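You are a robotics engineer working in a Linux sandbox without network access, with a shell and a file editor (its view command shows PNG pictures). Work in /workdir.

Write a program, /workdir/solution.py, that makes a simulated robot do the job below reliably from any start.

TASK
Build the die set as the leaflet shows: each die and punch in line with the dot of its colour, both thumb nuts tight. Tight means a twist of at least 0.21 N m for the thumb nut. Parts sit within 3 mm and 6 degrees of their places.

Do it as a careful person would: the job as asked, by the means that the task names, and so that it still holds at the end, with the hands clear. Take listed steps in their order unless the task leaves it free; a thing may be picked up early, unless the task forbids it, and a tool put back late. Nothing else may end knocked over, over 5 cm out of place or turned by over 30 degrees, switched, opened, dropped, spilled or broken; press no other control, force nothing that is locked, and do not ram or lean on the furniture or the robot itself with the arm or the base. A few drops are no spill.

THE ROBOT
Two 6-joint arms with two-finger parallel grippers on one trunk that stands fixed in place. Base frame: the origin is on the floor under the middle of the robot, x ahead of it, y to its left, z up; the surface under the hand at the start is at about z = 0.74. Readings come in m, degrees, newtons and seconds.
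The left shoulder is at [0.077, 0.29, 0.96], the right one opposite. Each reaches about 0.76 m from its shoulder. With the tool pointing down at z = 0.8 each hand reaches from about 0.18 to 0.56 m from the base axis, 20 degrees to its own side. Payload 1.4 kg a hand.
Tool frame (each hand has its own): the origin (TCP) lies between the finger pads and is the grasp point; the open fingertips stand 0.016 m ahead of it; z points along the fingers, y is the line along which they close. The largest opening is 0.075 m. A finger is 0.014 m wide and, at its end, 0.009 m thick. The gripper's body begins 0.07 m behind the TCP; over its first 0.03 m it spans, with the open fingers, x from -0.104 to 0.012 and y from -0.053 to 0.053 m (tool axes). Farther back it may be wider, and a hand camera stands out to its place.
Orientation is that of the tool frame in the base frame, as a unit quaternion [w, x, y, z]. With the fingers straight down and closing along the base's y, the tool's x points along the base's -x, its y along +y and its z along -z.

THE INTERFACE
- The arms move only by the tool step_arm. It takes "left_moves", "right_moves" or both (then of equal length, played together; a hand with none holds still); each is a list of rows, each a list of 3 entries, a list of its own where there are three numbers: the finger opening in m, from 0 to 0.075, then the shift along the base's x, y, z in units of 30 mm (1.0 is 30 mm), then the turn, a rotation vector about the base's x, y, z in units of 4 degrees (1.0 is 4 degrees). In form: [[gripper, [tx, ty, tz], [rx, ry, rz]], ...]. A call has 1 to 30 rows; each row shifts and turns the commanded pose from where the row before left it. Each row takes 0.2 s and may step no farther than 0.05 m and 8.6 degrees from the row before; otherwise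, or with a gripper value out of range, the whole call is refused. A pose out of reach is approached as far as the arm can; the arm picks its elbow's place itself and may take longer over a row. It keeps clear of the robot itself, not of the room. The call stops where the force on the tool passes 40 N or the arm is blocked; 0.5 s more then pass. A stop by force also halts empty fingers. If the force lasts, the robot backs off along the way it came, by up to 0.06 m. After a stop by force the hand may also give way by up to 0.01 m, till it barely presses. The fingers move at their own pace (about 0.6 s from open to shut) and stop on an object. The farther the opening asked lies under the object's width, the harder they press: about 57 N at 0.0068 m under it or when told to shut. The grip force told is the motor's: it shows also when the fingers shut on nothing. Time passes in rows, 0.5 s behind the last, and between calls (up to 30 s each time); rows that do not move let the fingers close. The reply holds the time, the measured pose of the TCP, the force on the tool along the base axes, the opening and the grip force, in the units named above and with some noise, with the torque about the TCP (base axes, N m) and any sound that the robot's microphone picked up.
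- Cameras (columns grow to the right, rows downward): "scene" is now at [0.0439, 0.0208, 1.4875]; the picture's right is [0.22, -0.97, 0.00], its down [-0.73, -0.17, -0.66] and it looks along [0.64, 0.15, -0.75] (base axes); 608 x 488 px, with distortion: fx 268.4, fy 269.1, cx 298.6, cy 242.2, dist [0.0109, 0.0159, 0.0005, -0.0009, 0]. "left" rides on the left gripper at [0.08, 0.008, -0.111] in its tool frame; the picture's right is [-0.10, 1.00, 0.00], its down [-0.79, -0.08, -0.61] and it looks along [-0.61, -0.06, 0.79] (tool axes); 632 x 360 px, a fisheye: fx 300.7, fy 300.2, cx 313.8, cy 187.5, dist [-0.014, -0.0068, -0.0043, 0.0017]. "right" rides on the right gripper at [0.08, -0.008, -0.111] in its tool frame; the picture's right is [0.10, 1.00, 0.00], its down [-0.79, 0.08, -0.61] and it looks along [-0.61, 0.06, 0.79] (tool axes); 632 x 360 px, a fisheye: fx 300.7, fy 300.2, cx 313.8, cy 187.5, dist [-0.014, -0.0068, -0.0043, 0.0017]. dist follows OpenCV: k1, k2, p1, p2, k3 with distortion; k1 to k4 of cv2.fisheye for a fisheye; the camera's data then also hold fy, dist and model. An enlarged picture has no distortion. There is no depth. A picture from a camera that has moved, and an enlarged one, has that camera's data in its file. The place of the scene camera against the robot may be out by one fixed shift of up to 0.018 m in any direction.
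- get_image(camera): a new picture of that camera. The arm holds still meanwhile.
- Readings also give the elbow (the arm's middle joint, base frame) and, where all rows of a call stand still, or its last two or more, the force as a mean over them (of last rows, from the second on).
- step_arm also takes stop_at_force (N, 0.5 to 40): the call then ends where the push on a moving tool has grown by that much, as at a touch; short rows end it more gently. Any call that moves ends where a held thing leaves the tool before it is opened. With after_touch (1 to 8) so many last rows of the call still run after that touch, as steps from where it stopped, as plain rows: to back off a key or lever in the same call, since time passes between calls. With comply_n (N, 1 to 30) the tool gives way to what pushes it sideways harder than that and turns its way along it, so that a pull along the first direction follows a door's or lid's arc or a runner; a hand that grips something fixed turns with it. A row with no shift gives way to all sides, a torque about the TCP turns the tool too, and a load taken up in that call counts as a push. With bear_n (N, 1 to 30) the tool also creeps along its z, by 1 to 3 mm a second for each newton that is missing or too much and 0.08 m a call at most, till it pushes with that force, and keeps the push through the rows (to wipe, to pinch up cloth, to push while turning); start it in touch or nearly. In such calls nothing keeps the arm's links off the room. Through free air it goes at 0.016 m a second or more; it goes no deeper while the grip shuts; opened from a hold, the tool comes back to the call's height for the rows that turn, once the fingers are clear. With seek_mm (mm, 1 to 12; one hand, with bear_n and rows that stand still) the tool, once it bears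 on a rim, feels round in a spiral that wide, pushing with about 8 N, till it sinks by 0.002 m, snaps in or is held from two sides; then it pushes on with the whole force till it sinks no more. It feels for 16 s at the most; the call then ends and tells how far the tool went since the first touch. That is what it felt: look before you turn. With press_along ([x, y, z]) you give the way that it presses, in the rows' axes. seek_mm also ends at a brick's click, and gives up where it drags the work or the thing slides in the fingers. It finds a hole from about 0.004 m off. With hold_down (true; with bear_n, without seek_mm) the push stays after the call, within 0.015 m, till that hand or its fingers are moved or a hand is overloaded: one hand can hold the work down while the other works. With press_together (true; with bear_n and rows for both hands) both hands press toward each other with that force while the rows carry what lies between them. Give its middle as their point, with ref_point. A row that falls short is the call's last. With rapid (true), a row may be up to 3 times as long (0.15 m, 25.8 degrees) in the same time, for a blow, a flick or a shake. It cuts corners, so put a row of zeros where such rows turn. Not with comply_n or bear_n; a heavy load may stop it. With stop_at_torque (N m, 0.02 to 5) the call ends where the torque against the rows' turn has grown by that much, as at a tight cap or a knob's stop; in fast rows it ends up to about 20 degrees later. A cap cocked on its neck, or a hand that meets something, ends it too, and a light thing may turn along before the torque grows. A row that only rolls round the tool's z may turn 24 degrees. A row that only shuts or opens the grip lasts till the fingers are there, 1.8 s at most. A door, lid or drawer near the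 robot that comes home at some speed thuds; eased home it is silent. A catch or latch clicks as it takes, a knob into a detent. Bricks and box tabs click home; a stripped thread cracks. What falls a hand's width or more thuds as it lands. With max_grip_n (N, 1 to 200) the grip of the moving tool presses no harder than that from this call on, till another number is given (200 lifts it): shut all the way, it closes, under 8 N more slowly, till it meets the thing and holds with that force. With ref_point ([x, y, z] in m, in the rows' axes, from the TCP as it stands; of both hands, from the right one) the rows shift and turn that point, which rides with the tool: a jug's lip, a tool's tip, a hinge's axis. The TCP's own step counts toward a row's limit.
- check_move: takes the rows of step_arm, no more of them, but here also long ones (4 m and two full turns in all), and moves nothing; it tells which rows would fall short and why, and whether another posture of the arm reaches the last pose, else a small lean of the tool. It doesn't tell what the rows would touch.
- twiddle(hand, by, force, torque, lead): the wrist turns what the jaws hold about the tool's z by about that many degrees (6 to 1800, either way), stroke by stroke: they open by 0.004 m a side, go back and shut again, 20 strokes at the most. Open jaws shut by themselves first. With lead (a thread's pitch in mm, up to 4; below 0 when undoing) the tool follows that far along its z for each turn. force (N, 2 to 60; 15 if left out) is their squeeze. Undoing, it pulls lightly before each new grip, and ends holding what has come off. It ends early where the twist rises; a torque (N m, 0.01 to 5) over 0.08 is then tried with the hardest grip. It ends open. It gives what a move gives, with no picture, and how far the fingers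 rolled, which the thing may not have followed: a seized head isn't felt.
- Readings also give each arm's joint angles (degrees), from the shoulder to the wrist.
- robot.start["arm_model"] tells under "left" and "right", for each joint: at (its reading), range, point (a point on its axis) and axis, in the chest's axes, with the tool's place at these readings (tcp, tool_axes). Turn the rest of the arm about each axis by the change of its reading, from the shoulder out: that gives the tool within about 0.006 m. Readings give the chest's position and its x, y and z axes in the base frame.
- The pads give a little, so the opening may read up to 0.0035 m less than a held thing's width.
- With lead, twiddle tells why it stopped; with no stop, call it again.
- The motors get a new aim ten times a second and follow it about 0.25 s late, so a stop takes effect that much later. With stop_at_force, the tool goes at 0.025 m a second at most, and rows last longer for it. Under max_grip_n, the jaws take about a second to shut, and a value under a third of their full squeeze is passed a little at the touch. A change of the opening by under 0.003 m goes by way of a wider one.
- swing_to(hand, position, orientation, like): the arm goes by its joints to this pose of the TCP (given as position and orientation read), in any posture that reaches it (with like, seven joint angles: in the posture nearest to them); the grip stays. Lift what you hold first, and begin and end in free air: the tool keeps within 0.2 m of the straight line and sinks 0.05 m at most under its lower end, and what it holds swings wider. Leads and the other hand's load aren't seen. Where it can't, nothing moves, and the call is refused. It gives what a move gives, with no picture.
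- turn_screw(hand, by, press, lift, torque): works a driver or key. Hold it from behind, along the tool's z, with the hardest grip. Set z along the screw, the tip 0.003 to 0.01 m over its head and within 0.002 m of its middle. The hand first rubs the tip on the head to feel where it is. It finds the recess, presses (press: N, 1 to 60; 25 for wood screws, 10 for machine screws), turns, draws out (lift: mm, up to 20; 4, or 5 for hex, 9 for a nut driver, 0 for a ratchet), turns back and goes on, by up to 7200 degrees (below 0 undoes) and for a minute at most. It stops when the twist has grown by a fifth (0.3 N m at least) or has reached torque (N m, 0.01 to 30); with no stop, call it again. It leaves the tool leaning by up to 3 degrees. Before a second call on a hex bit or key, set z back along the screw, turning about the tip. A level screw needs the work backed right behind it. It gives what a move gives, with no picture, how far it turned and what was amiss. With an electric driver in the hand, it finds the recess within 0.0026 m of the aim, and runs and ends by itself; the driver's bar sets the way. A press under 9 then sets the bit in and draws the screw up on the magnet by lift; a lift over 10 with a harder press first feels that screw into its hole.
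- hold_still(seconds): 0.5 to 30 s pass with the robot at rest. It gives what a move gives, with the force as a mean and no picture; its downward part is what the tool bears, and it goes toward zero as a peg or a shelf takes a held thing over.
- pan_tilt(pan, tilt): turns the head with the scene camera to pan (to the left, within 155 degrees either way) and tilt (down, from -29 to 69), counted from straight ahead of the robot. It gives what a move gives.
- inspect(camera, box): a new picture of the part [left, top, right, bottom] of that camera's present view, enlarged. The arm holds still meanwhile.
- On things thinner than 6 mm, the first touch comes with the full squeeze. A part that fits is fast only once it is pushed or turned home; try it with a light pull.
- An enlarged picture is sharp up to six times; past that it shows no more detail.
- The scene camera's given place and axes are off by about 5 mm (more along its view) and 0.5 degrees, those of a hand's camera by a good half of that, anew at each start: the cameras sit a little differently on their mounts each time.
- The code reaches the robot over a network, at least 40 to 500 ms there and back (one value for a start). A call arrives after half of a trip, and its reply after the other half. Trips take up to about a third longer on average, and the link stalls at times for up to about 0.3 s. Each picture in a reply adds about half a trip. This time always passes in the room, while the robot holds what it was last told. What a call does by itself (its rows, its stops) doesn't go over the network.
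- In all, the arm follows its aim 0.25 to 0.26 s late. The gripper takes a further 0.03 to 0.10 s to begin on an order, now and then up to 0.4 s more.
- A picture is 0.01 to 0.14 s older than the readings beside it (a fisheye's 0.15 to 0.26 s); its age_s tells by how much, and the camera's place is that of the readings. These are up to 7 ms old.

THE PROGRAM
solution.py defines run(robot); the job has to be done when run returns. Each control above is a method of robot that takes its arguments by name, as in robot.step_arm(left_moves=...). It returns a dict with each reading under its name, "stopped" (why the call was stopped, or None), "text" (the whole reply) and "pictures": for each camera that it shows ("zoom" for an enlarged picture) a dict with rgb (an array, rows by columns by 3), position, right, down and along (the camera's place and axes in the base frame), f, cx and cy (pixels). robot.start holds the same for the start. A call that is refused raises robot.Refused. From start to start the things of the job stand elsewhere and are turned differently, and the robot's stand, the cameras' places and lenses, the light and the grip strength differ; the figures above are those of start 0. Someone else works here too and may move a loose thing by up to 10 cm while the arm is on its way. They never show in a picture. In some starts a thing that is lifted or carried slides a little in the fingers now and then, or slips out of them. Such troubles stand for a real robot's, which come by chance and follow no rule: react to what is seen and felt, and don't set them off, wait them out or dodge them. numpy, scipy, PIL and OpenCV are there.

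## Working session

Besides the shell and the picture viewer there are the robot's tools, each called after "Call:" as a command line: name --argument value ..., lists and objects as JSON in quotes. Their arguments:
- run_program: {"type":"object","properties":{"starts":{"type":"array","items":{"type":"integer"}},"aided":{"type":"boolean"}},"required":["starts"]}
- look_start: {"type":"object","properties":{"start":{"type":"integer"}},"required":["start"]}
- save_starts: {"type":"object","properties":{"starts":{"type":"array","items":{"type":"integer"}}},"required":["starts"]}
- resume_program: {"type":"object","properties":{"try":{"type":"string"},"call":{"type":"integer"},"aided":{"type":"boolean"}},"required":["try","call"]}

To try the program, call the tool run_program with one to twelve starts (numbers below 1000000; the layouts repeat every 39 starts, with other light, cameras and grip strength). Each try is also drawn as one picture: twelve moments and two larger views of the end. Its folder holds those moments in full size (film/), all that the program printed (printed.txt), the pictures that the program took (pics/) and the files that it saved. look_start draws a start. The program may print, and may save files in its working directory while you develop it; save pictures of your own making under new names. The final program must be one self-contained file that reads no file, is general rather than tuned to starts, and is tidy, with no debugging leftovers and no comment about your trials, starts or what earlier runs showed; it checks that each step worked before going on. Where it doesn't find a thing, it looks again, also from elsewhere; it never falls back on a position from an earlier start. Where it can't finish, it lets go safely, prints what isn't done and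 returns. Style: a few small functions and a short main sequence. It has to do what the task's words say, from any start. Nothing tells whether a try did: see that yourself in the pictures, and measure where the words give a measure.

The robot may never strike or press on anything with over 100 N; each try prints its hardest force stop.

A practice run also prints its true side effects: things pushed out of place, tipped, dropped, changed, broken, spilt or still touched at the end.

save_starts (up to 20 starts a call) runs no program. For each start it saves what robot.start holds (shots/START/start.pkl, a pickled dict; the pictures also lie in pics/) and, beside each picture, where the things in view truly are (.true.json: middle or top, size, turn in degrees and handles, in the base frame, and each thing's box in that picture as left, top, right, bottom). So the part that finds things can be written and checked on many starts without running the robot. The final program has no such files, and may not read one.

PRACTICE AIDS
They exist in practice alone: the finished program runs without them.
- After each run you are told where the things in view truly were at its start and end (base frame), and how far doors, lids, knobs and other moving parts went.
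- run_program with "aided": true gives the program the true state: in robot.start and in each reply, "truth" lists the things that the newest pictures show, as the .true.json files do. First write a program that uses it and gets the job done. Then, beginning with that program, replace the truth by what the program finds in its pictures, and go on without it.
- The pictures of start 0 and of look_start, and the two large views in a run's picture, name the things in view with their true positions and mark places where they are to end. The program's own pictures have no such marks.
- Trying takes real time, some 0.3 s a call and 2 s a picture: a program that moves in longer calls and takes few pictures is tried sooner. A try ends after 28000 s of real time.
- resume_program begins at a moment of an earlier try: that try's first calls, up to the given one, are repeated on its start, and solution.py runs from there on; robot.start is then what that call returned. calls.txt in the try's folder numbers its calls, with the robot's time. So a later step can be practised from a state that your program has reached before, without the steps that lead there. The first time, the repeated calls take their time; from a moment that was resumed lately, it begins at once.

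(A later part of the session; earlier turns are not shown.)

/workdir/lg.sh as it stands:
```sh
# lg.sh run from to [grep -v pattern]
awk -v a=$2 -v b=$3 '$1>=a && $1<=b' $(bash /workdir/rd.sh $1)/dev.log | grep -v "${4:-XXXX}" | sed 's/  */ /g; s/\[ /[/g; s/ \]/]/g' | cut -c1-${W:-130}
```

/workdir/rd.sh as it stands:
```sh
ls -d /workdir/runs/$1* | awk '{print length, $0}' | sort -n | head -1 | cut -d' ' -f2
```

Call:
run_program --starts '[63,45,28,29,30,31,32,33]'

```text
start 63: the program ran to its end; ended at 2701 s after 1445 calls; force stops 0; side effects: none; picture: runs/040_start63/film.png
truly, at the start (base frame, m): die set base middle [0.249, 0.215, 0.804], turned -4.0 degrees; green die middle [0.27, -0.193, 0.752], turned -40.0 degrees; green punch middle [0.375, -0.149, 0.777], turned -91.0 degrees; red die middle [0.332, -0.107, 0.798], turned -91.0 degrees; red punch middle [0.373, -0.228, 0.777], turned -91.0 degrees; yellow die middle [0.329, -0.227, 0.798], turned -91.0 degrees; yellow punch middle [0.376, -0.109, 0.777], turned -91.0 degrees; blue die middle [0.246, -0.296, 0.752], turned -101.0 degrees; blue punch middle [0.374, -0.188, 0.777], turned -91.0 degrees; black stripper plate middle [0.357, 0.493, 0.756], turned -78.0 degrees; silver punch plate middle [0.431, 0.509, 0.757], turned -78.0 degrees; orange top plate middle [0.261, 0.535, 0.757], turned -85.0 degrees; bronze spacer middle [0.44, -0.13, 0.748], turned 150.0 degrees; purple spring middle [0.348, -0.301, 0.756], turned -132.0 degrees; bronze spacer middle [0.19, -0.272, 0.748], turned 128.0 degrees; purple spring middle [0.28, -0.253, 0.756], turned 57.0 degrees
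truly, at the end (base frame, m): die set base middle [0.249, 0.215, 0.804], turned -4.0 degrees; green die middle [0.212, 0.217, 0.764], turned 166.0 degrees; green punch middle [0.212, 0.218, 0.809], turned 78.0 degrees; red die middle [0.237, 0.216, 0.764], turned 1.0 degrees; red punch middle [0.238, 0.216, 0.809], turned -60.0 degrees; yellow die middle [0.262, 0.215, 0.764], turned 30.0 degrees; yellow punch middle [0.262, 0.214, 0.809], turned 133.0 degrees; blue die middle [0.287, 0.213, 0.764], turned 7.0 degrees; blue punch middle [0.287, 0.213, 0.809], turned 107.0 degrees; black stripper plate middle [0.25, 0.215, 0.784], turned 176.0 degrees; silver punch plate middle [0.25, 0.215, 0.825], turned 176.0 degrees; orange top plate middle [0.249, 0.216, 0.846], turned 176.0 degrees; bronze spacer middle [0.186, 0.22, 0.772], turned -18.0 degrees; purple spring middle [0.312, 0.211, 0.804], turned 140.0 degrees; bronze spacer middle [0.313, 0.211, 0.772], turned -47.0 degrees; purple spring middle [0.186, 0.22, 0.804], turned -142.0 degrees
230 the bronze spacer cannot be reached
579 the yellow punch is not seen in the hand
582 the yellow punch is not seen in the hand
585 the yellow punch is not seen in the hand
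605 the yellow punch is not seen in the hand
undone [] [True, True]
cpu 669

start 45: the program ran to its end; ended at 1515 s after 766 calls; force stops 0; side effects: none; picture: runs/040_start45/film.png
truly, at the start (base frame, m): die set base middle [0.294, 0.325, 0.804], turned 69.0 degrees; green die middle [0.574, -0.207, 0.752], turned 95.0 degrees; green punch middle [0.414, -0.084, 0.777], turned -97.0 degrees; red die middle [0.375, -0.039, 0.798], turned -97.0 degrees; red punch middle [0.404, -0.164, 0.777], turned -97.0 degrees; yellow die middle [0.361, -0.158, 0.798], turned -97.0 degrees; yellow punch middle [0.419, -0.045, 0.777], turned -97.0 degrees; blue die middle [0.23, 0.198, 0.752], turned 106.0 degrees; blue punch middle [0.409, -0.124, 0.777], turned -97.0 degrees; black stripper plate middle [0.349, 0.55, 0.756], turned -79.0 degrees; silver punch plate middle [0.423, 0.565, 0.757], turned -79.0 degrees; orange top plate middle [0.274, 0.535, 0.758], turned -79.0 degrees; bronze spacer middle [0.268, -0.141, 0.748], turned 108.0 degrees; purple spring middle [0.217, -0.198, 0.756], turned 124.0 degrees; bronze spacer middle [0.278, -0.077, 0.748], turned 26.0 degrees; purple spring middle [0.494, -0.058, 0.756], turned 26.0 degrees
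truly, at the end (base frame, m): die set base middle [0.294, 0.325, 0.804], turned 69.0 degrees; green die middle [0.281, 0.29, 0.764], turned -103.0 degrees; green punch middle [0.28, 0.29, 0.809], turned 140.0 degrees; red die middle [0.29, 0.313, 0.764], turned 65.0 degrees; red punch middle [0.289, 0.313, 0.809], turned 13.0 degrees; yellow die middle [0.299, 0.336, 0.764], turned 26.0 degrees; yellow punch middle [0.298, 0.337, 0.809], turned 102.0 degrees; blue die middle [0.308, 0.36, 0.764], turned 113.0 degrees; blue punch middle [0.307, 0.36, 0.809], turned -101.0 degrees; black stripper plate middle [0.294, 0.325, 0.784], turned -111.0 degrees; silver punch plate middle [0.294, 0.325, 0.825], turned -111.0 degrees; orange top plate middle [0.294, 0.325, 0.846], turned -111.0 degrees; bronze spacer middle [0.272, 0.266, 0.772], turned 146.0 degrees; purple spring middle [0.316, 0.384, 0.804], turned 19.0 degrees; bronze spacer middle [0.316, 0.384, 0.772], turned 173.0 degrees; purple spring middle [0.271, 0.266, 0.804], turned -11.0 degrees
undone [] [True, True]
cpu 302

start 28: the program ran to its end; ended at 1651 s after 836 calls; force stops 0; side effects: none; picture: runs/040_start28/film.png
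truly, at the start (base frame, m): die set base middle [0.383, 0.284, 0.804], turned -101.0 degrees; green die middle [0.474, -0.237, 0.752], turned -149.0 degrees; green punch middle [0.522, -0.05, 0.777], turned -90.0 degrees; red die middle [0.478, -0.01, 0.798], turned -90.0 degrees; red punch middle [0.522, -0.13, 0.777], turned -90.0 degrees; yellow die middle [0.478, -0.13, 0.798], turned -90.0 degrees; yellow punch middle [0.522, -0.01, 0.777], turned -90.0 degrees; blue die middle [0.468, 0.236, 0.752], turned 167.0 degrees; blue punch middle [0.522, -0.09, 0.777], turned -90.0 degrees; black stripper plate middle [0.473, 0.569, 0.756], turned -79.0 degrees; silver punch plate middle [0.548, 0.583, 0.757], turned -79.0 degrees; orange top plate middle [0.398, 0.555, 0.758], turned -79.0 degrees; bronze spacer middle [0.354, 0.073, 0.748], turned -9.0 degrees; purple spring middle [0.458, 0.05, 0.756], turned -69.0 degrees; bronze spacer middle [0.591, -0.054, 0.748], turned -79.0 degrees; purple spring middle [0.443, 0.13, 0.756], turned -73.0 degrees
truly, at the end (base frame, m): die set base middle [0.382, 0.284, 0.804], turned -101.0 degrees; green die middle [0.389, 0.321, 0.764], turned -120.0 degrees; green punch middle [0.389, 0.321, 0.809], turned 56.0 degrees; red die middle [0.385, 0.296, 0.764], turned 26.0 degrees; red punch middle [0.385, 0.297, 0.809], turned -115.0 degrees; yellow die middle [0.38, 0.272, 0.764], turned -85.0 degrees; yellow punch middle [0.38, 0.272, 0.809], turned 1.0 degrees; blue die middle [0.375, 0.247, 0.764], turned -94.0 degrees; blue punch middle [0.376, 0.247, 0.809], turned -114.0 degrees; black stripper plate middle [0.382, 0.284, 0.784], turned -101.0 degrees; silver punch plate middle [0.383, 0.284, 0.825], turned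 -100.0 degrees; orange top plate middle [0.383, 0.284, 0.846], turned -101.0 degrees; bronze spacer middle [0.394, 0.345, 0.772], turned 151.0 degrees; purple spring middle [0.371, 0.222, 0.804], turned -99.0 degrees; bronze spacer middle [0.37, 0.222, 0.772], turned -54.0 degrees; purple spring middle [0.394, 0.345, 0.804], turned -171.0 degrees
548 the left arm stopped in row 6 (left hand): the held thing left the tool; the commanded pose is now the measured one
undone [] [True, True]
cpu 374

start 29: the program ran to its end; ended at 2089 s after 1045 calls; force stops 0; side effects: none; picture: runs/040_start29/film.png
truly, at the start (base frame, m): die set base middle [0.42, 0.223, 0.804], turned 90.0 degrees; green die middle [0.388, -0.142, 0.752], turned 78.0 degrees; green punch middle [0.576, -0.213, 0.777], turned -68.0 degrees; red die middle [0.52, -0.192, 0.798], turned -68.0 degrees; red punch middle [0.605, -0.288, 0.777], turned -68.0 degrees; yellow die middle [0.564, -0.304, 0.798], turned -68.0 degrees; yellow punch middle [0.561, -0.176, 0.777], turned -68.0 degrees; blue die middle [0.409, -0.219, 0.752], turned -48.0 degrees; blue punch middle [0.591, -0.25, 0.777], turned -68.0 degrees; black stripper plate middle [0.476, 0.461, 0.756], turned -104.0 degrees; silver punch plate middle [0.55, 0.443, 0.757], turned -104.0 degrees; orange top plate middle [0.351, 0.455, 0.753], turned 71.0 degrees; bronze spacer middle [0.407, -0.006, 0.748], turned -94.0 degrees; purple spring middle [0.312, -0.282, 0.756], turned -60.0 degrees; bronze spacer middle [0.419, -0.42, 0.748], turned -163.0 degrees; purple spring middle [0.415, -0.084, 0.756], turned -132.0 degrees
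truly, at the end (base frame, m): die set base middle [0.42, 0.222, 0.804], turned 90.0 degrees; green die middle [0.42, 0.185, 0.764], turned 101.0 degrees; yellow die middle [0.42, 0.235, 0.764], turned -55.0 degrees; blue die middle [0.42, 0.26, 0.764], turned -87.0 degrees; black stripper plate middle [0.42, 0.222, 0.784], turned 90.0 degrees; silver punch plate middle [0.42, 0.223, 0.825], turned 90.0 degrees; orange top plate middle [0.42, 0.223, 0.846], turned -90.0 degrees; bronze spacer middle [0.42, 0.159, 0.772], turned 116.0 degrees; purple spring middle [0.42, 0.285, 0.804], turned -49.0 degrees; bronze spacer middle [0.421, 0.285, 0.772], turned 61.0 degrees; purple spring middle [0.42, 0.159, 0.804], turned -144.0 degrees; thumb nut middle [0.42, 0.285, 0.859], turned -35.0 degrees; thumb nut middle [0.42, 0.159, 0.86], turned -44.0 degrees; yellow cloth middle [0.193, -0.705, 0.755]; grey gland nut middle [0.26, 0.77, 0.753], turned -90.0 degrees
711 the left arm stopped in row 5 (left hand): the held thing left the tool; the commanded pose is now the measured one
undone [] [True, True]
cpu 492

start 30: the program ran to its end; ended at 1692 s after 881 calls; force stops 0; side effects: none; picture: runs/040_start30/film.png
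truly, at the start (base frame, m): die set base middle [0.358, 0.233, 0.804], turned 88.0 degrees; green die middle [0.335, -0.081, 0.752], turned -87.0 degrees; green punch middle [0.461, -0.13, 0.777], turned -91.0 degrees; red die middle [0.418, -0.089, 0.798], turned -91.0 degrees; red punch middle [0.46, -0.21, 0.777], turned -91.0 degrees; yellow die middle [0.416, -0.209, 0.798], turned -91.0 degrees; yellow punch middle [0.462, -0.09, 0.777], turned -91.0 degrees; blue die middle [0.548, -0.15, 0.752], turned 87.0 degrees; blue punch middle [0.461, -0.17, 0.777], turned -91.0 degrees; black stripper plate middle [0.432, 0.517, 0.756], turned -83.0 degrees; silver punch plate middle [0.507, 0.526, 0.757], turned -83.0 degrees; orange top plate middle [0.322, 0.541, 0.757], turned -86.0 degrees; bronze spacer middle [0.423, 0.056, 0.748], turned 161.0 degrees; purple spring middle [0.285, 0.063, 0.756], turned -180.0 degrees; bronze spacer middle [0.355, -0.232, 0.748], turned 1.0 degrees; purple spring middle [0.603, -0.248, 0.756], turned 71.0 degrees
truly, at the end (base frame, m): die set base middle [0.358, 0.233, 0.804], turned 88.0 degrees; green die middle [0.356, 0.196, 0.764], turned 111.0 degrees; green punch middle [0.356, 0.196, 0.809], turned -122.0 degrees; red die middle [0.357, 0.221, 0.764], turned 94.0 degrees; red punch middle [0.357, 0.22, 0.809], turned 75.0 degrees; yellow die middle [0.358, 0.245, 0.764], turned 25.0 degrees; yellow punch middle [0.358, 0.245, 0.809], turned 35.0 degrees; blue die middle [0.36, 0.271, 0.764], turned 20.0 degrees; blue punch middle [0.359, 0.27, 0.809], turned -122.0 degrees; black stripper plate middle [0.358, 0.233, 0.784], turned 87.0 degrees; silver punch plate middle [0.358, 0.233, 0.825], turned 88.0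 degrees; orange top plate middle [0.357, 0.234, 0.846], turned 88.0 degrees; bronze spacer middle [0.355, 0.17, 0.772], turned -174.0 degrees; purple spring middle [0.355, 0.17, 0.804], turned -145.0 degrees; bronze spacer middle [0.361, 0.296, 0.772], turned -1.0 degrees; purple spring middle [0.36, 0.297, 0.804], turned -171.0 degrees
464 the red punch is not seen in the hand
465 the left arm stopped in row 1 (left hand): the held thing left the tool; the commanded pose is now the measured one
undone [] [True, True]
cpu 421

start 31: the program ran to its end; ended at 1933 s after 854 calls; force stops 0; side effects: none; picture: runs/040_start31/film.png
truly, at the start (base frame, m): die set base middle [0.388, 0.223, 0.804], turned -87.0 degrees; green die middle [0.426, 0.098, 0.752], turned 170.0 degrees; green punch middle [0.505, -0.09, 0.777], turned -86.0 degrees; red die middle [0.459, -0.053, 0.798], turned -86.0 degrees; red punch middle [0.51, -0.17, 0.777], turned -86.0 degrees; yellow die middle [0.466, -0.172, 0.798], turned -86.0 degrees; yellow punch middle [0.502, -0.05, 0.777], turned -86.0 degrees; blue die middle [0.372, 0.028, 0.752], turned 149.0 degrees; blue punch middle [0.508, -0.13, 0.777], turned -86.0 degrees; black stripper plate middle [0.491, 0.526, 0.756], turned -72.0 degrees; silver punch plate middle [0.563, 0.549, 0.757], turned -72.0 degrees; orange top plate middle [0.409, 0.485, 0.758], turned -50.0 degrees; bronze spacer middle [0.562, -0.092, 0.748], turned -2.0 degrees; purple spring middle [0.449, 0.031, 0.756], turned -140.0 degrees; bronze spacer middle [0.343, -0.06, 0.748], turned -126.0 degrees; purple spring middle [0.629, -0.193, 0.756], turned 172.0 degrees
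truly, at the end (base frame, m): die set base middle [0.388, 0.223, 0.804], turned -87.0 degrees; green die middle [0.386, 0.26, 0.764], turned 121.0 degrees; green punch middle [0.386, 0.261, 0.809], turned -136.0 degrees; red die middle [0.388, 0.235, 0.764], turned 49.0 degrees; red punch middle [0.387, 0.236, 0.809], turned -144.0 degrees; yellow die middle [0.388, 0.21, 0.764], turned -122.0 degrees; yellow punch middle [0.389, 0.211, 0.809], turned 103.0 degrees; blue die middle [0.39, 0.185, 0.764], turned -38.0 degrees; blue punch middle [0.389, 0.185, 0.809], turned 38.0 degrees; black stripper plate middle [0.388, 0.223, 0.784], turned 93.0 degrees; silver punch plate middle [0.388, 0.223, 0.825], turned -87.0 degrees; orange top plate middle [0.389, 0.223, 0.846], turned -87.0 degrees; bronze spacer middle [0.391, 0.16, 0.772], turned 40.0 degrees; purple spring middle [0.385, 0.286, 0.804], turned -163.0 degrees; bronze spacer middle [0.385, 0.286, 0.772], turned 58.0 degrees; purple spring middle [0.391, 0.16, 0.804], turned -141.0 degrees
undone [] [True, True]
cpu 397

start 32: the program ran to its end; ended at 795 s after 308 calls; force stops 0; side effects: none; picture: runs/040_start32/film.png
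truly, at the start (base frame, m): die set base middle [0.403, 0.3, 0.804], turned 97.0 degrees; green die middle [0.379, 0.069, 0.752], turned -168.0 degrees; green punch middle [0.514, -0.094, 0.777], turned -103.0 degrees; red die middle [0.48, -0.045, 0.798], turned -103.0 degrees; red punch middle [0.496, -0.172, 0.777], turned -103.0 degrees; yellow die middle [0.453, -0.162, 0.798], turned -103.0 degrees; yellow punch middle [0.523, -0.055, 0.777], turned -103.0 degrees; blue die middle [0.657, -0.164, 0.752], turned 27.0 degrees; blue punch middle [0.505, -0.133, 0.777], turned -103.0 degrees; black stripper plate middle [0.442, 0.52, 0.756], turned -91.0 degrees; silver punch plate middle [0.518, 0.518, 0.757], turned -91.0 degrees; orange top plate middle [0.332, 0.57, 0.756], turned -84.0 degrees; bronze spacer middle [0.396, -0.145, 0.748], turned -137.0 degrees; purple spring middle [0.597, -0.063, 0.756], turned -91.0 degrees; bronze spacer middle [0.691, -0.04, 0.748], turned -69.0 degrees; purple spring middle [0.356, -0.072, 0.756], turned 31.0 degrees
truly, at the end (base frame, m): die set base middle [0.403, 0.3, 0.804], turned 97.0 degrees; green die middle [0.408, 0.263, 0.764], turned -3.0 degrees; green punch middle [0.514, -0.094, 0.777], turned -103.0 degrees; red die middle [0.404, 0.288, 0.764], turned -149.0 degrees; red punch middle [0.496, -0.172, 0.777], turned -103.0 degrees; yellow die middle [0.401, 0.312, 0.764], turned 74.0 degrees; yellow punch middle [0.523, -0.055, 0.777], turned -103.0 degrees; blue die middle [0.398, 0.337, 0.764], turned 32.0 degrees; blue punch middle [0.505, -0.133, 0.777], turned -103.0 degrees; black stripper plate middle [0.442, 0.52, 0.756], turned -91.0 degrees; silver punch plate middle [0.518, 0.518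, 0.757], turned -91.0 degrees; orange top plate middle [0.332, 0.57, 0.756], turned -84.0 degrees; bronze spacer middle [0.396, -0.145, 0.748], turned -137.0 degrees; purple spring middle [0.597, -0.063, 0.756], turned -91.0 degrees; bronze spacer middle [0.691, -0.04, 0.748], turned -69.0 degrees; purple spring middle [0.356, -0.072, 0.756], turned 31.0 degrees
190 the right arm is held up
198 the bronze spacer cannot be reached
220 the right arm is held up
246 the bronze spacer cannot be reached
252 the bronze spacer cannot be reached
263 the bronze spacer cannot be reached
270 the bronze spacer cannot be reached
294 the bronze spacer cannot be reached
305 the bronze spacer cannot be reached
305 STOP the bronze spacer is not in its place
undone ['silver punch plate', 'black stripper plate', 'orange top plate', 'green punch', 'red punch', 'yellow punch', 'blue punch', 'bronze spacer', 'purple spring', 'black nut', 'bronze spacer', 'purple spring', 'black nut'] [False, False]
cpu 285

start 33: the program ran to its end; ended at 1401 s after 663 calls; force stops 0; side effects: none; picture: runs/040_start33/film.png
truly, at the start (base frame, m): die set base middle [0.349, 0.225, 0.804], turned 101.0 degrees; green die middle [0.432, 0.0, 0.752], turned -31.0 degrees; green punch middle [0.46, -0.138, 0.777], turned -85.0 degrees; red die middle [0.413, -0.102, 0.798], turned -85.0 degrees; red punch middle [0.467, -0.217, 0.777], turned -85.0 degrees; yellow die middle [0.423, -0.221, 0.798], turned -85.0 degrees; yellow punch middle [0.457, -0.098, 0.777], turned -85.0 degrees; blue die middle [0.417, -0.33, 0.752], turned -178.0 degrees; blue punch middle [0.463, -0.178, 0.777], turned -85.0 degrees; black stripper plate middle [0.39, 0.497, 0.756], turned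 -68.0 degrees; silver punch plate middle [0.46, 0.526, 0.757], turned -68.0 degrees; orange top plate middle [0.318, 0.421, 0.758], turned 116.0 degrees; bronze spacer middle [0.31, 0.078, 0.748], turned -41.0 degrees; purple spring middle [0.372, 0.042, 0.756], turned 38.0 degrees; bronze spacer middle [0.629, -0.198, 0.748], turned 77.0 degrees; purple spring middle [0.487, -0.306, 0.756], turned -137.0 degrees
truly, at the end (base frame, m): die set base middle [0.349, 0.225, 0.804], turned 101.0 degrees; green die middle [0.356, 0.188, 0.764], turned -177.0 degrees; green punch middle [0.356, 0.188, 0.81], turned -90.0 degrees; red die middle [0.351, 0.213, 0.764], turned 116.0 degrees; red punch middle [0.351, 0.212, 0.809], turned 173.0 degrees; yellow die middle [0.347, 0.237, 0.764], turned -156.0 degrees; yellow punch middle [0.35, 0.212, 0.845], turned -172.0 degrees; blue die middle [0.341, 0.262, 0.764], turned 51.0 degrees; blue punch middle [0.463, -0.178, 0.777], turned -85.0 degrees; black stripper plate middle [0.349, 0.225, 0.784], turned 102.0 degrees; silver punch plate middle [0.349, 0.225, 0.825], turned 102.0 degrees; orange top plate middle [0.318, 0.422, 0.758], turned 116.0 degrees; bronze spacer middle [0.362, 0.163, 0.772], turned 0.0 degrees; purple spring middle [0.362, 0.164, 0.804], turned 48.0 degrees; purple spring middle [0.337, 0.287, 0.804], turned -121.0 degrees; thumb nut middle [0.319, -0.263, 0.748], turned 138.0 degrees
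81 the yellow die is not where it was
275 the left arm stopped in row 5 (left hand): the held thing left the tool; the commanded pose is now the measured one
468 the red punch is not seen in the hand
469 the left arm stopped in row 1 (left hand): the held thing left the tool; the commanded pose is now the measured one
530 the yellow punch is not seen in the hand
541 the yellow punch cannot be reached
551 the yellow punch is not where it was
579 the yellow punch is not where it was
594 the yellow punch is not where it was
606 the yellow punch is not where it was
618 the yellow punch is not where it was
647 the yellow punch is not where it was
659 the yellow punch is not where it was
659 STOP the yellow punch is not in its place
undone ['orange top plate', 'yellow punch', 'blue punch', 'black nut', 'black nut'] [False, False]
cpu 455
```

```bash
cd /workdir && ls -ld --time-style=full-iso runs/040_* | awk '{print $7,$9}'; for r in runs/040_*; do ls -l --time-style=full-iso $r/snap/0001.pkl $r/dev.log | awk '{printf "%s ", substr($7,1,8)}'; echo $r; done; W=170 bash lg.sh 040_start32 170 310 'see \|search [^b]\|search bl\|CHECK' | head -70
```

```text
03:23:56.020744961 runs/040_start28
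03:42:28.496791587 runs/040_start29
03:27:24.028753679 runs/040_start30
03:31:44.504764596 runs/040_start31
02:45:28.192648235 runs/040_start32
03:04:18.168695595 runs/040_start33
03:13:52.116719650 runs/040_start45
04:14:22.060871789 runs/040_start63
03:21:39 02:21:38 runs/040_start28
03:40:26 02:20:38 runs/040_start29
03:25:20 02:21:40 runs/040_start30
03:29:41 02:21:45 runs/040_start31
02:44:40 02:20:33 runs/040_start32
03:03:25 02:20:38 runs/040_start33
03:12:58 02:20:27 runs/040_start45
04:12:13 02:21:31 runs/040_start63
 170 402.5 MISS black stripper plate 0.41/0.43 d [0. 0. 0. 0. 0. 0.] sd[0.5 0.4 0.4] f380
 170 402.5 over [0.1 -0.9 17.1] entry 12 L0.0
 171 404.8 slide 1.4 miss [0.1 0.6 0.7 0. -0.1 0.1] F [-3.2, -1.3, 1.3]
 172 406.5 slide 10.0 miss [-0.3 -0.1 -0.4 0.1 -0. -0.1] F [0.6, -1.2, 0.7]
 173 406.5 over [0.1 -0.1 5.3] entry 12 L0.1
 174 409.0 slide 5.8 miss [-0.2 0.2 -0.5 0. -0.1 0.2] F [-0.8, -0.9, 2.3]
 175 409.0 over [0.5 -0.2 0.1] entry 12 L0.1
 176 411.3 grip 26.0 -> 26.2 0.1
 177 412.9 slide 25.0 miss [0.5 0.2 -0.4 0.1 -0.2 -0.] F [-2.1, -0.4, -2.4]
 178 412.9 result blue die [-0. 0.4 -0.] L0.2
 178 412.9 leeway -1.9 room -0.7 ends -0.2 14.3 bent [0.2 0.2 0.6 3.3 1.9 3.3]
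 178 412.9 leeway -2.4 room -2.4 ends -2.4 14.5 bent [0.3 0.2 0.5 1.8 3.8 3.8]
 178 412.9 leeway -0.5 room -0.5 ends -0.5 15.8 bent [0.7 0.5 0.7 6.4 0.8 6.3]
 178 412.9 leeway -2.7 room -2.7 ends -2.7 15.8 bent [0.4 0.3 0.4 2.3 1.6 2.9]
 178 412.9 plan cost 30.7 26.4s
 178 412.9 PICK bronze spacer right tilt 56 roll -3 [-9.9 -8.2 24.5] SCANT
 179 447.0 travel left [-85. -10. 110. 80. 90. 0.] miss [-0.2 -0.1 0.1 -0.1 -0.1 -0.1]
 181 456.7 travel right [20.3 42.8 88.9 -12.1 74.5 -14.] miss [-0.1 0. -0.2 0.7 -0.3 -0.4]
 182 456.7 leeway 0.4 room 0.4 ends 17.1 0.4 bent [0.1 0.3 0.8 2.6 1.9 2.3]
 183 463.9 travel right [20.1 66. 64.7 -10.4 74.6 -14.1] miss [-0.2 0.6 -0.6 0.7 -0.1 -0.3]
 185 466.2 slide 3.2 miss [-0.2 -0. -2.9 -0.2 0.6 0.] F [-11.1, -3.3, 2.8]
 190 472.7 TROUBLE the right arm is held up
 191 473.8 grip 35.3 -> 35.5 0.0
 191 473.8 leeway -3.9 room -3.9 ends -3.9 20.0 bent [0.3 0.6 1.5 1.9 1. 5.1]
 194 487.9 travel right [-85. -10. 110. 80. 90. 0.] miss [0.7 0.2 -0.3 0.2 0.2 0.5]
 198 487.9 search bronze spacer True [677.8 -38.8 740.] L0 None
 198 487.9 leeway -1.5 room -0.4 ends 0.7 14.0 bent [0.6 0.7 0.9 4.4 1.2 6.1]
 198 487.9 leeway -2.5 room -1.9 ends -1.4 14.2 bent [0.2 0.2 0.5 3.5 1.7 3.2]
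 198 487.9 leeway -1.6 room 0.4 ends 0.4 15.3 bent [0.2 0.6 0.5 3.1 2.2 2.9]
 198 487.9 leeway -2.2 room -1.8 ends -1.8 15.3 bent [0.2 0.6 0.5 3.5 1.6 3.2]
 198 487.9 TROUBLE the bronze spacer cannot be reached
 202 487.9 search bronze spacer True [677.9 -38.8 740.] L0 None
 203 505.1 travel left [-0.4 18.3 90.3 70.5 88.8 0.7] miss [-0. 0.1 0.1 -0. 0.5 0.]
 204 505.1 search bronze spacer False [677.9 -38.8 740.] L0 None
 205 511.3 travel left [-85. -10. 110. 80. 90. 0.] miss [-0.2 -0.1 0.2 -0.1 -0.3 0.1]
 206 516.5 travel right [27.1 41.8 53.4 79.4 92.1 3.4] miss [-0.1 0.1 -0.4 0.4 0.3 -0.6]
 207 516.5 leeway -1.9 room 2.0 ends 2.0 13.6 bent [0.4 0.5 0.8 7.1 3.4 12.9]
 207 516.5 leeway -3.3 room -0.2 ends -0.2 13.8 bent [0.2 0.9 1.6 5.1 0.8 5.4]
 207 516.5 plan cost 27.4 20.7s
 207 516.5 PICK bronze spacer right tilt 56 roll 6 [-10.1 -8.1 25.5] 
 208 541.7 travel right [20. 40.5 92. -13.7 79. -0.4] miss [-0.1 0.1 -0.3 0.1 -0.3 0.2]
 209 541.7 leeway -2.4 room 1.1 ends 17.1 1.1 bent [0.4 0.5 0.9 6.1 6.2 15.8]
 210 550.0 travel right [20.2 64.4 64. -9.2 78.8 -0.1] miss [-0. 0.7 -1.4 1.5 -0.1 0.3]
 212 552.2 slide 4.1 miss [-0.3 3.4 0.3 -0.4 0.5 0.4] F [-16.4, -6.4, 2.1]
 213 553.5 slide 3.4 miss [-0.5 3.5 0.3 -0.1 0.6 0.2] F [-14.5, -6.6, 1.3]
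 214 554.7 slide 3.6 miss [-0.4 3.3 0.5 -0.2 0.6 0.2] F [-20.6, -9.4, 2.4]
 215 555.9 slide 3.3 miss [-1.1 4.1 0.6 -0. 0.7 0.5] F [-20.6, -10.2, 2.7]
 216 557.2 slide 4.3 miss [-0.4 3. 0.1 -0.3 0.6 0.2] F [-20.1, -8.5, 1.3]
 220 562.5 TROUBLE the right arm is held up
 221 563.5 grip 75.0 -> 74.8 0.1
 222 564.8 grip 41.4 -> 41.2 0.1
 222 564.8 leeway -2.7 room 5.6 ends 6.0 17.4 bent [0.8 1.7 2.5 8.4 4.1 27.7]
 224 578.7 travel right [-85. -10. 110. 80. 90. 0.] miss [-0.1 0.2 0.4 -0.3 -0.3 0.2]
 225 582.8 travel left [-0.4 8.7 96.7 63.5 88.9 0.6] miss [0.2 -0.3 0.1 -0. 0.6 -0.]
 226 582.8 MISS silver punch plate 0.31/0.31 d [0. 0. 0. 0. 0. 0.] sd[0.8 0.4 0.4] f746
 227 587.4 travel left [43.3 38.9 60.2 69.5 87.9 -0.3] miss [0. -0. -0.3 0.2 -0. 0.1]
 229 592.3 travel left [-6.6 15.8 98.2 65.1 88.9 44.9] miss [-0.1 -0.3 0.4 -0.2 -0.6 -0.2]
 231 597.6 travel left [-2.6 3.8 111.5 51.1 73.2 -50.] miss [-0.1 -0.2 0.4 -0.1 -0. -0.2]
 233 603.6 travel left [-85. -10. 110. 80. 90. 0.] miss [0.2 0.1 0.4 -0.1 0.1 0.1]
 234 609.9 travel right [62.8 37.4 55. 71.9 92.3 2.6] miss [0. 0. -0.1 0.1 -0.1 -0.6]
 236 614.3 travel right [25.6 34.7 66.1 63.3 92.3 2.2] miss [-0. 0.1 0. 0.1 -0. 0.6]
 238 618.5 travel right [62.8 50.4 42.7 81.5 92.3 2.5] miss [0.1 -0.5 0.7 -0.3 0.4 -0.3]
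 240 621.6 travel right [62.9 25.8 82.1 45.8 92.5 2.8] miss [-0.1 -0.3 0.5 -0.4 -0.3 -0.]
 242 628.9 travel right [-85. -10. 110. 80. 90. 0.] miss [-0.2 0.2 -0.1 0. 0.3 0.5]
 246 628.9 search bronze spacer True [677. -40.1 740.] L0 None
 246 628.9 leeway 0.5 room 0.5 ends 0.5 14.0 bent [0.5 0.4 0.4 5.7 1.3 14.1]
 246 628.9 leeway -1.7 room -3.1 ends -1.7 14.2 bent [0.2 0.3 0.7 7. 1.7 3.3]
 246 628.9 leeway 0.2 room -0.5 ends 0.2 15.4 bent [0.4 0.4 0.4 4. 2.1 3.9]
 246 628.9 leeway -2.0 room -2.6 ends -2.0 15.5 bent [0.4 0.7 0.6 3.9 3.3 5.3]
 246 628.9 TROUBLE the bronze spacer cannot be reached
```

```bash
cd /workdir && W=150 bash lg.sh 040_start33 510 600 'see [sbo]\|search [^y]\|CHECK\|leeway' | head -90
```

```text
 510 1037.7 see yellow punch 0.78 d [-1.2 0.2 -0.1 0.1 -0.1 0.2] sd[0.4 0.2 0.5] f908
 511 1039.8 slide 1.9 miss [-0.4 0.3 0.2 -0.1 -0. 0.1] F [3.0, -4.0, 0.1]
 512 1040.9 grip 0.0 -> 13.2 59.7
 513 1042.9 slide 66.0 miss [-0.5 1.5 -1.1 0.3 0.2 -0.] F [1.8, -2.5, 1.1]
 514 1042.9 see yellow punch 0.84 d [-0.4 0.8 -0.2 -0.7 0.3 -0.5] sd[0.4 0.1 0.6] f1392
 514 1042.9 hold [-0.6 0.8 -0.5 -0.7 0.2 -0.6]
 514 1042.9 PUT yellow punch silver punch plate [-12.5 0. -41.]
 514 1042.9 release 9.0
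 516 1053.9 travel left [-7.5 0.5 123.8 51.8 71. 94.9] miss [-0.1 0.3 -0.4 0.1 -0.3 -0.]
 517 1053.9 see yellow punch 0.35/0.59 d [5.5 -0.8 3.3 1.2 6.1 -1.2] sd[0.6 0.1 1.2] f630
 517 1053.9 over [-0.3 -5.9 67.4] entry 51 L5.9
 518 1056.3 slide 12.2 miss [3.2 -0.1 1.7 -0.1 -0.4 -0.4] F [-3.9, 1.3, -2.3]
 519 1057.5 slide 3.6 miss [0.2 -0.3 1. -0.1 -0.3 0.] F [-3.2, -0.5, -1.1]
 520 1057.5 MISS yellow punch 0.44/0.57 d [0. 0. 0. 0. 0. 0.] sd[8.2 0.6 3.7] f594
 520 1057.5 see yellow punch 0.58/0.57 d [4.4 -0.1 1.5 0.1 5.1 0.1] sd[0.6 0.1 1.2] f594
 520 1057.5 over [0.1 -4.2 53.2] entry 51 L4.9
 521 1060.8 slide 2.8 miss [0.1 -0. 1.2 -0. 0. -0.1] F [0.1, 1.5, -3.0]
 522 1062.6 slide 10.0 miss [-0.6 0.2 -5.1 0.1 0.3 0.1] F [-0.1, 0.5, 5.6]
 523 1062.6 see yellow punch 0.47/0.57 d [-0.2 0. 0.4 -0.1 0.1 0.2] sd[0.5 0.1 0.9] f605
 523 1062.6 over [0.4 -0.5 48.6] entry 51 L0.3
 524 1065.0 slide 6.0 miss [-0.6 0.5 -5.8 0.2 0.2 -0.] F [0.0, 0.4, 6.0]
 526 1068.4 see yellow punch 0.49/0.56 d [-0. -0. 0.1 -0. 0. 0.1] sd[0.4 0.1 0.8] f602
 526 1068.4 over [1.2 -1.4 48.4] entry 51 L0.4
 527 1070.7 slide 6.2 miss [-1.1 0.9 -6. 0.3 0.3 -0.2] F [-0.1, 0.0, 6.0]
 529 1074.1 MISS yellow punch 0.43/0.52 d [0. 0. 0. 0. 0. 0.] sd[0.4 0.1 0.8] f602
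 529 1074.1 MISS yellow punch 0.43/0.54 d [0. 0. 0. 0. 0. 0.] sd[0.4 0.1 0.8] f602
 530 1076.9 slide 18.0 miss [-0.1 0.6 -0.8 0.1 0. 0.] F [3.3, 0.8, -1.3]
 530 1076.9 TROUBLE the yellow punch is not seen in the hand
 531 1077.8 grip 0.0 -> 13.2 59.8
 533 1084.0 slide 28.0 miss [0.5 0. 0.3 -0. 0.1 0.] F [-2.4, 2.2, 0.6]
 534 1085.1 grip 20.2 -> 20.4 0.1
 535 1089.2 travel left [-85. -10. 110. 80. 90. 0.] miss [-0.3 0.2 0.2 -0.1 0.3 -0.3]
 539 1089.2 search yellow punch False [344.2 235.5 832.9] L1 None
 539 1089.2 search yellow punch False [344.2 235.5 832.9] L1 None
 540 1099.5 travel left [15.3 7.7 102.9 67.4 90.8 1.2] miss [0.2 -0.3 0.4 -0.3 0.3 -0.5]
 541 1099.5 search yellow punch True [342.2 155.7 768.3] L85 None
 541 1099.5 TROUBLE the yellow punch cannot be reached
 542 1103.9 grip 75.0 -> 75.0 0.2
 543 1108.2 travel left [-85. -10. 110. 80. 90. 0.] miss [-0.2 -0.1 0.4 -0.3 -0.1 0.3]
 547 1108.2 search yellow punch False [342.3 155.5 768.3] L85 None
 547 1108.2 search yellow punch False [342.3 155.5 768.3] L85 None
 548 1119.5 travel left [15.3 7.7 102.9 67.4 90.8 1.2] miss [0.1 -0.3 0.4 -0.6 0.5 -0.5]
 549 1119.5 see yellow punch 0.85 d [-2.4 -5.5 -1.4 0. -0.2 -0.] sd[0.9 0.6 2.] f380
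 549 1119.5 plan cost 31.1 7.6s
 549 1119.5 PICK yellow punch left tilt 85 roll 1 [-14.4 -2.3 56.8] 
 550 1130.1 travel left [24.3 37. 84.3 60.4 97.6 30.7] miss [0.1 -0.2 0.2 0. 0.5 0.4]
 551 1130.1 MISS yellow punch 0.00/0.00 d [0. 0. 0. 0. 0. 0.] sd[1.7 1.6 2.] f813
 551 1130.1 MISS yellow punch 0.00/0.00 d [0. 0. 0. 0. 0. 0.] sd[1.7 1.6 2.] f813
 551 1130.1 TROUBLE the yellow punch is not where it was
 552 1132.3 grip 33.5 -> 33.7 0.0
 554 1136.3 travel left [14.9 -1.8 107.5 62.4 90.8 1.7] miss [0.1 -0.3 0.2 -0.2 0.2 0.3]
 556 1140.7 travel left [51.7 37. 63.1 67.5 90.5 1.8] miss [-0.2 -0.1 0. -0.1 0. 0.]
 558 1145.0 travel left [8.4 5.2 110.3 62.5 90.9 45.2] miss [-0.1 -0.1 0.3 -0.1 -0.3 0.]
 560 1150.0 travel left [12.7 -7. 121.5 50.8 75. -49.2] miss [-0.1 -0.3 0.5 -0.3 -0.2 -0.2]
 562 1156.3 travel left [-85. -10. 110. 80. 90. 0.] miss [0.2 -0. 0.1 -0. 0.3 0.2]
 563 1162.3 travel right [60.3 38.1 54.3 78.2 89. -1.1] miss [0.1 -0.2 -0.2 0.2 0.2 -0.3]
 565 1166.5 travel right [20. 24.5 82.8 63.8 90. -0.6] miss [0. -0.3 0.1 -0.2 -0.5 -0.4]
 567 1170.3 travel right [62.8 46.9 49.2 84.6 89.4 1.2] miss [0.1 -0.5 0.4 -0.3 -0.1 -0.3]
 569 1173.5 travel right [60.1 26.1 82.9 51.5 88.9 -0.7] miss [-0.1 -0.3 0.6 -0.3 -0.1 -0.4]
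 571 1180.3 travel right [-85. -10. 110. 80. 90. 0.] miss [-0.3 0. 0. -0.1 -0.6 -0.6]
 575 1180.3 search yellow punch False [342.5 153. 769.3] L85 None
 575 1180.3 MISS yellow punch 0.00/0.00 d [0. 0. 0. 0. 0. 0.] f1000
 575 1180.3 search yellow punch False [342.5 153. 769.3] L85 None
 576 1189.9 travel left [15.4 7.7 102.9 67.4 90.8 1.8] miss [-0. 0. 0. 0. 0.1 -0.4]
 577 1189.9 see yellow punch 0.87 d [-2.2 -3.1 -1.3 0.1 -0.2 0.] sd[0.9 0.7 2.] f380
 577 1189.9 plan cost 28.4 8.5s
 577 1189.9 PICK yellow punch left tilt 85 roll 1 [-14.4 -2.3 56.8] 
 578 1201.4 travel left [24.7 37.3 83.5 60.9 97.6 31.2] miss [-0. -0.3 0.5 -0.5 0.1 0.2]
 579 1201.4 MISS yellow punch 0.00 d [0. 0. 0. 0. 0. 0.] sd[1.6 1.6 2.] f812
 579 1201.4 MISS yellow punch 0.00 d [0. 0. 0. 0. 0. 0.] sd[1.6 1.6 2.] f812
 579 1201.4 TROUBLE the yellow punch is not where it was
 580 1203.5 grip 33.5 -> 33.4 0.2
 582 1205.8 grip 75.0 -> 74.6 0.1
 583 1210.5 travel left [-85. -10. 110. 80. 90. 0.] miss [-0.3 0.3 0.1 0. -0.1 -0.1]
 587 1210.5 search yellow punch False [342.9 151. 770.2] L85 None
 587 1210.5 MISS yellow punch 0.00/0.00 d [0. 0. 0. 0. 0. 0.] f1000
 587 1210.5 search yellow punch False [342.9 151. 770.2] L85 None
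 588 1221.2 travel left [15.3 7.7 102.9 67.4 90.8 2.] miss [-0.1 -0.1 -0.1 -0.1 0.4 -0.4]
 589 1221.2 see yellow punch 0.91 d [-0.6 -0.6 -0.3 0. -0.1 -0.2] sd[0.9 0.6 2.] f380
 589 1221.2 plan cost 27.9 7.2s
 589 1221.2 PICK yellow punch left tilt 85 roll 1 [-14. -2.3 60.3] 
 590 1231.3 travel left [24.5 38.1 82.1 61.6 97.7 31.2] miss [0. 0.3 -0.3 0.4 0.2 0.4]
 591 1231.3 MISS yellow punch 0.00 d [0. 0. 0. 0. 0. 0.] sd[1.6 1.6 2.] f810
 591 1231.3 see yellow punch 0.00/0.97 d [3. 12.8 1.1 0.1 -0.1 -1.6] sd[0.3 0.2 2.1] f810
 592 1233.8 slide 14.9 miss [0.5 -0.4 0.3 0. 0. 0.1] F [5.6, -2.5, -0.6]
 593 1235.8 slide 51.5 miss [-0.2 0.3 -0.1 0.1 0.1 0.] F [0.7, 0.1, 1.0]
 594 1235.8 TROUBLE the yellow punch is not where it was
 595 1238.0 grip 33.8 -> 33.5 0.0
 597 1240.9 grip 75.0 -> 74.6 0.1
 598 1245.4 travel left [-85. -10. 110. 80. 90. 0.] miss [-0.2 0.1 0.2 -0. -0.1 -0.1]
```

```bash
cd /workdir; wc -l src/*
```

```text
   172 src/10_geometry.py
   165 src/20_shapes.py
   147 src/30_belief.py
   251 src/40_vision.py
   279 src/50_world.py
   339 src/60_arm.py
   275 src/70_plan.py
   410 src/80_job.py
    90 src/85_nuts.py
    37 src/90_main.py
  2165 total
```

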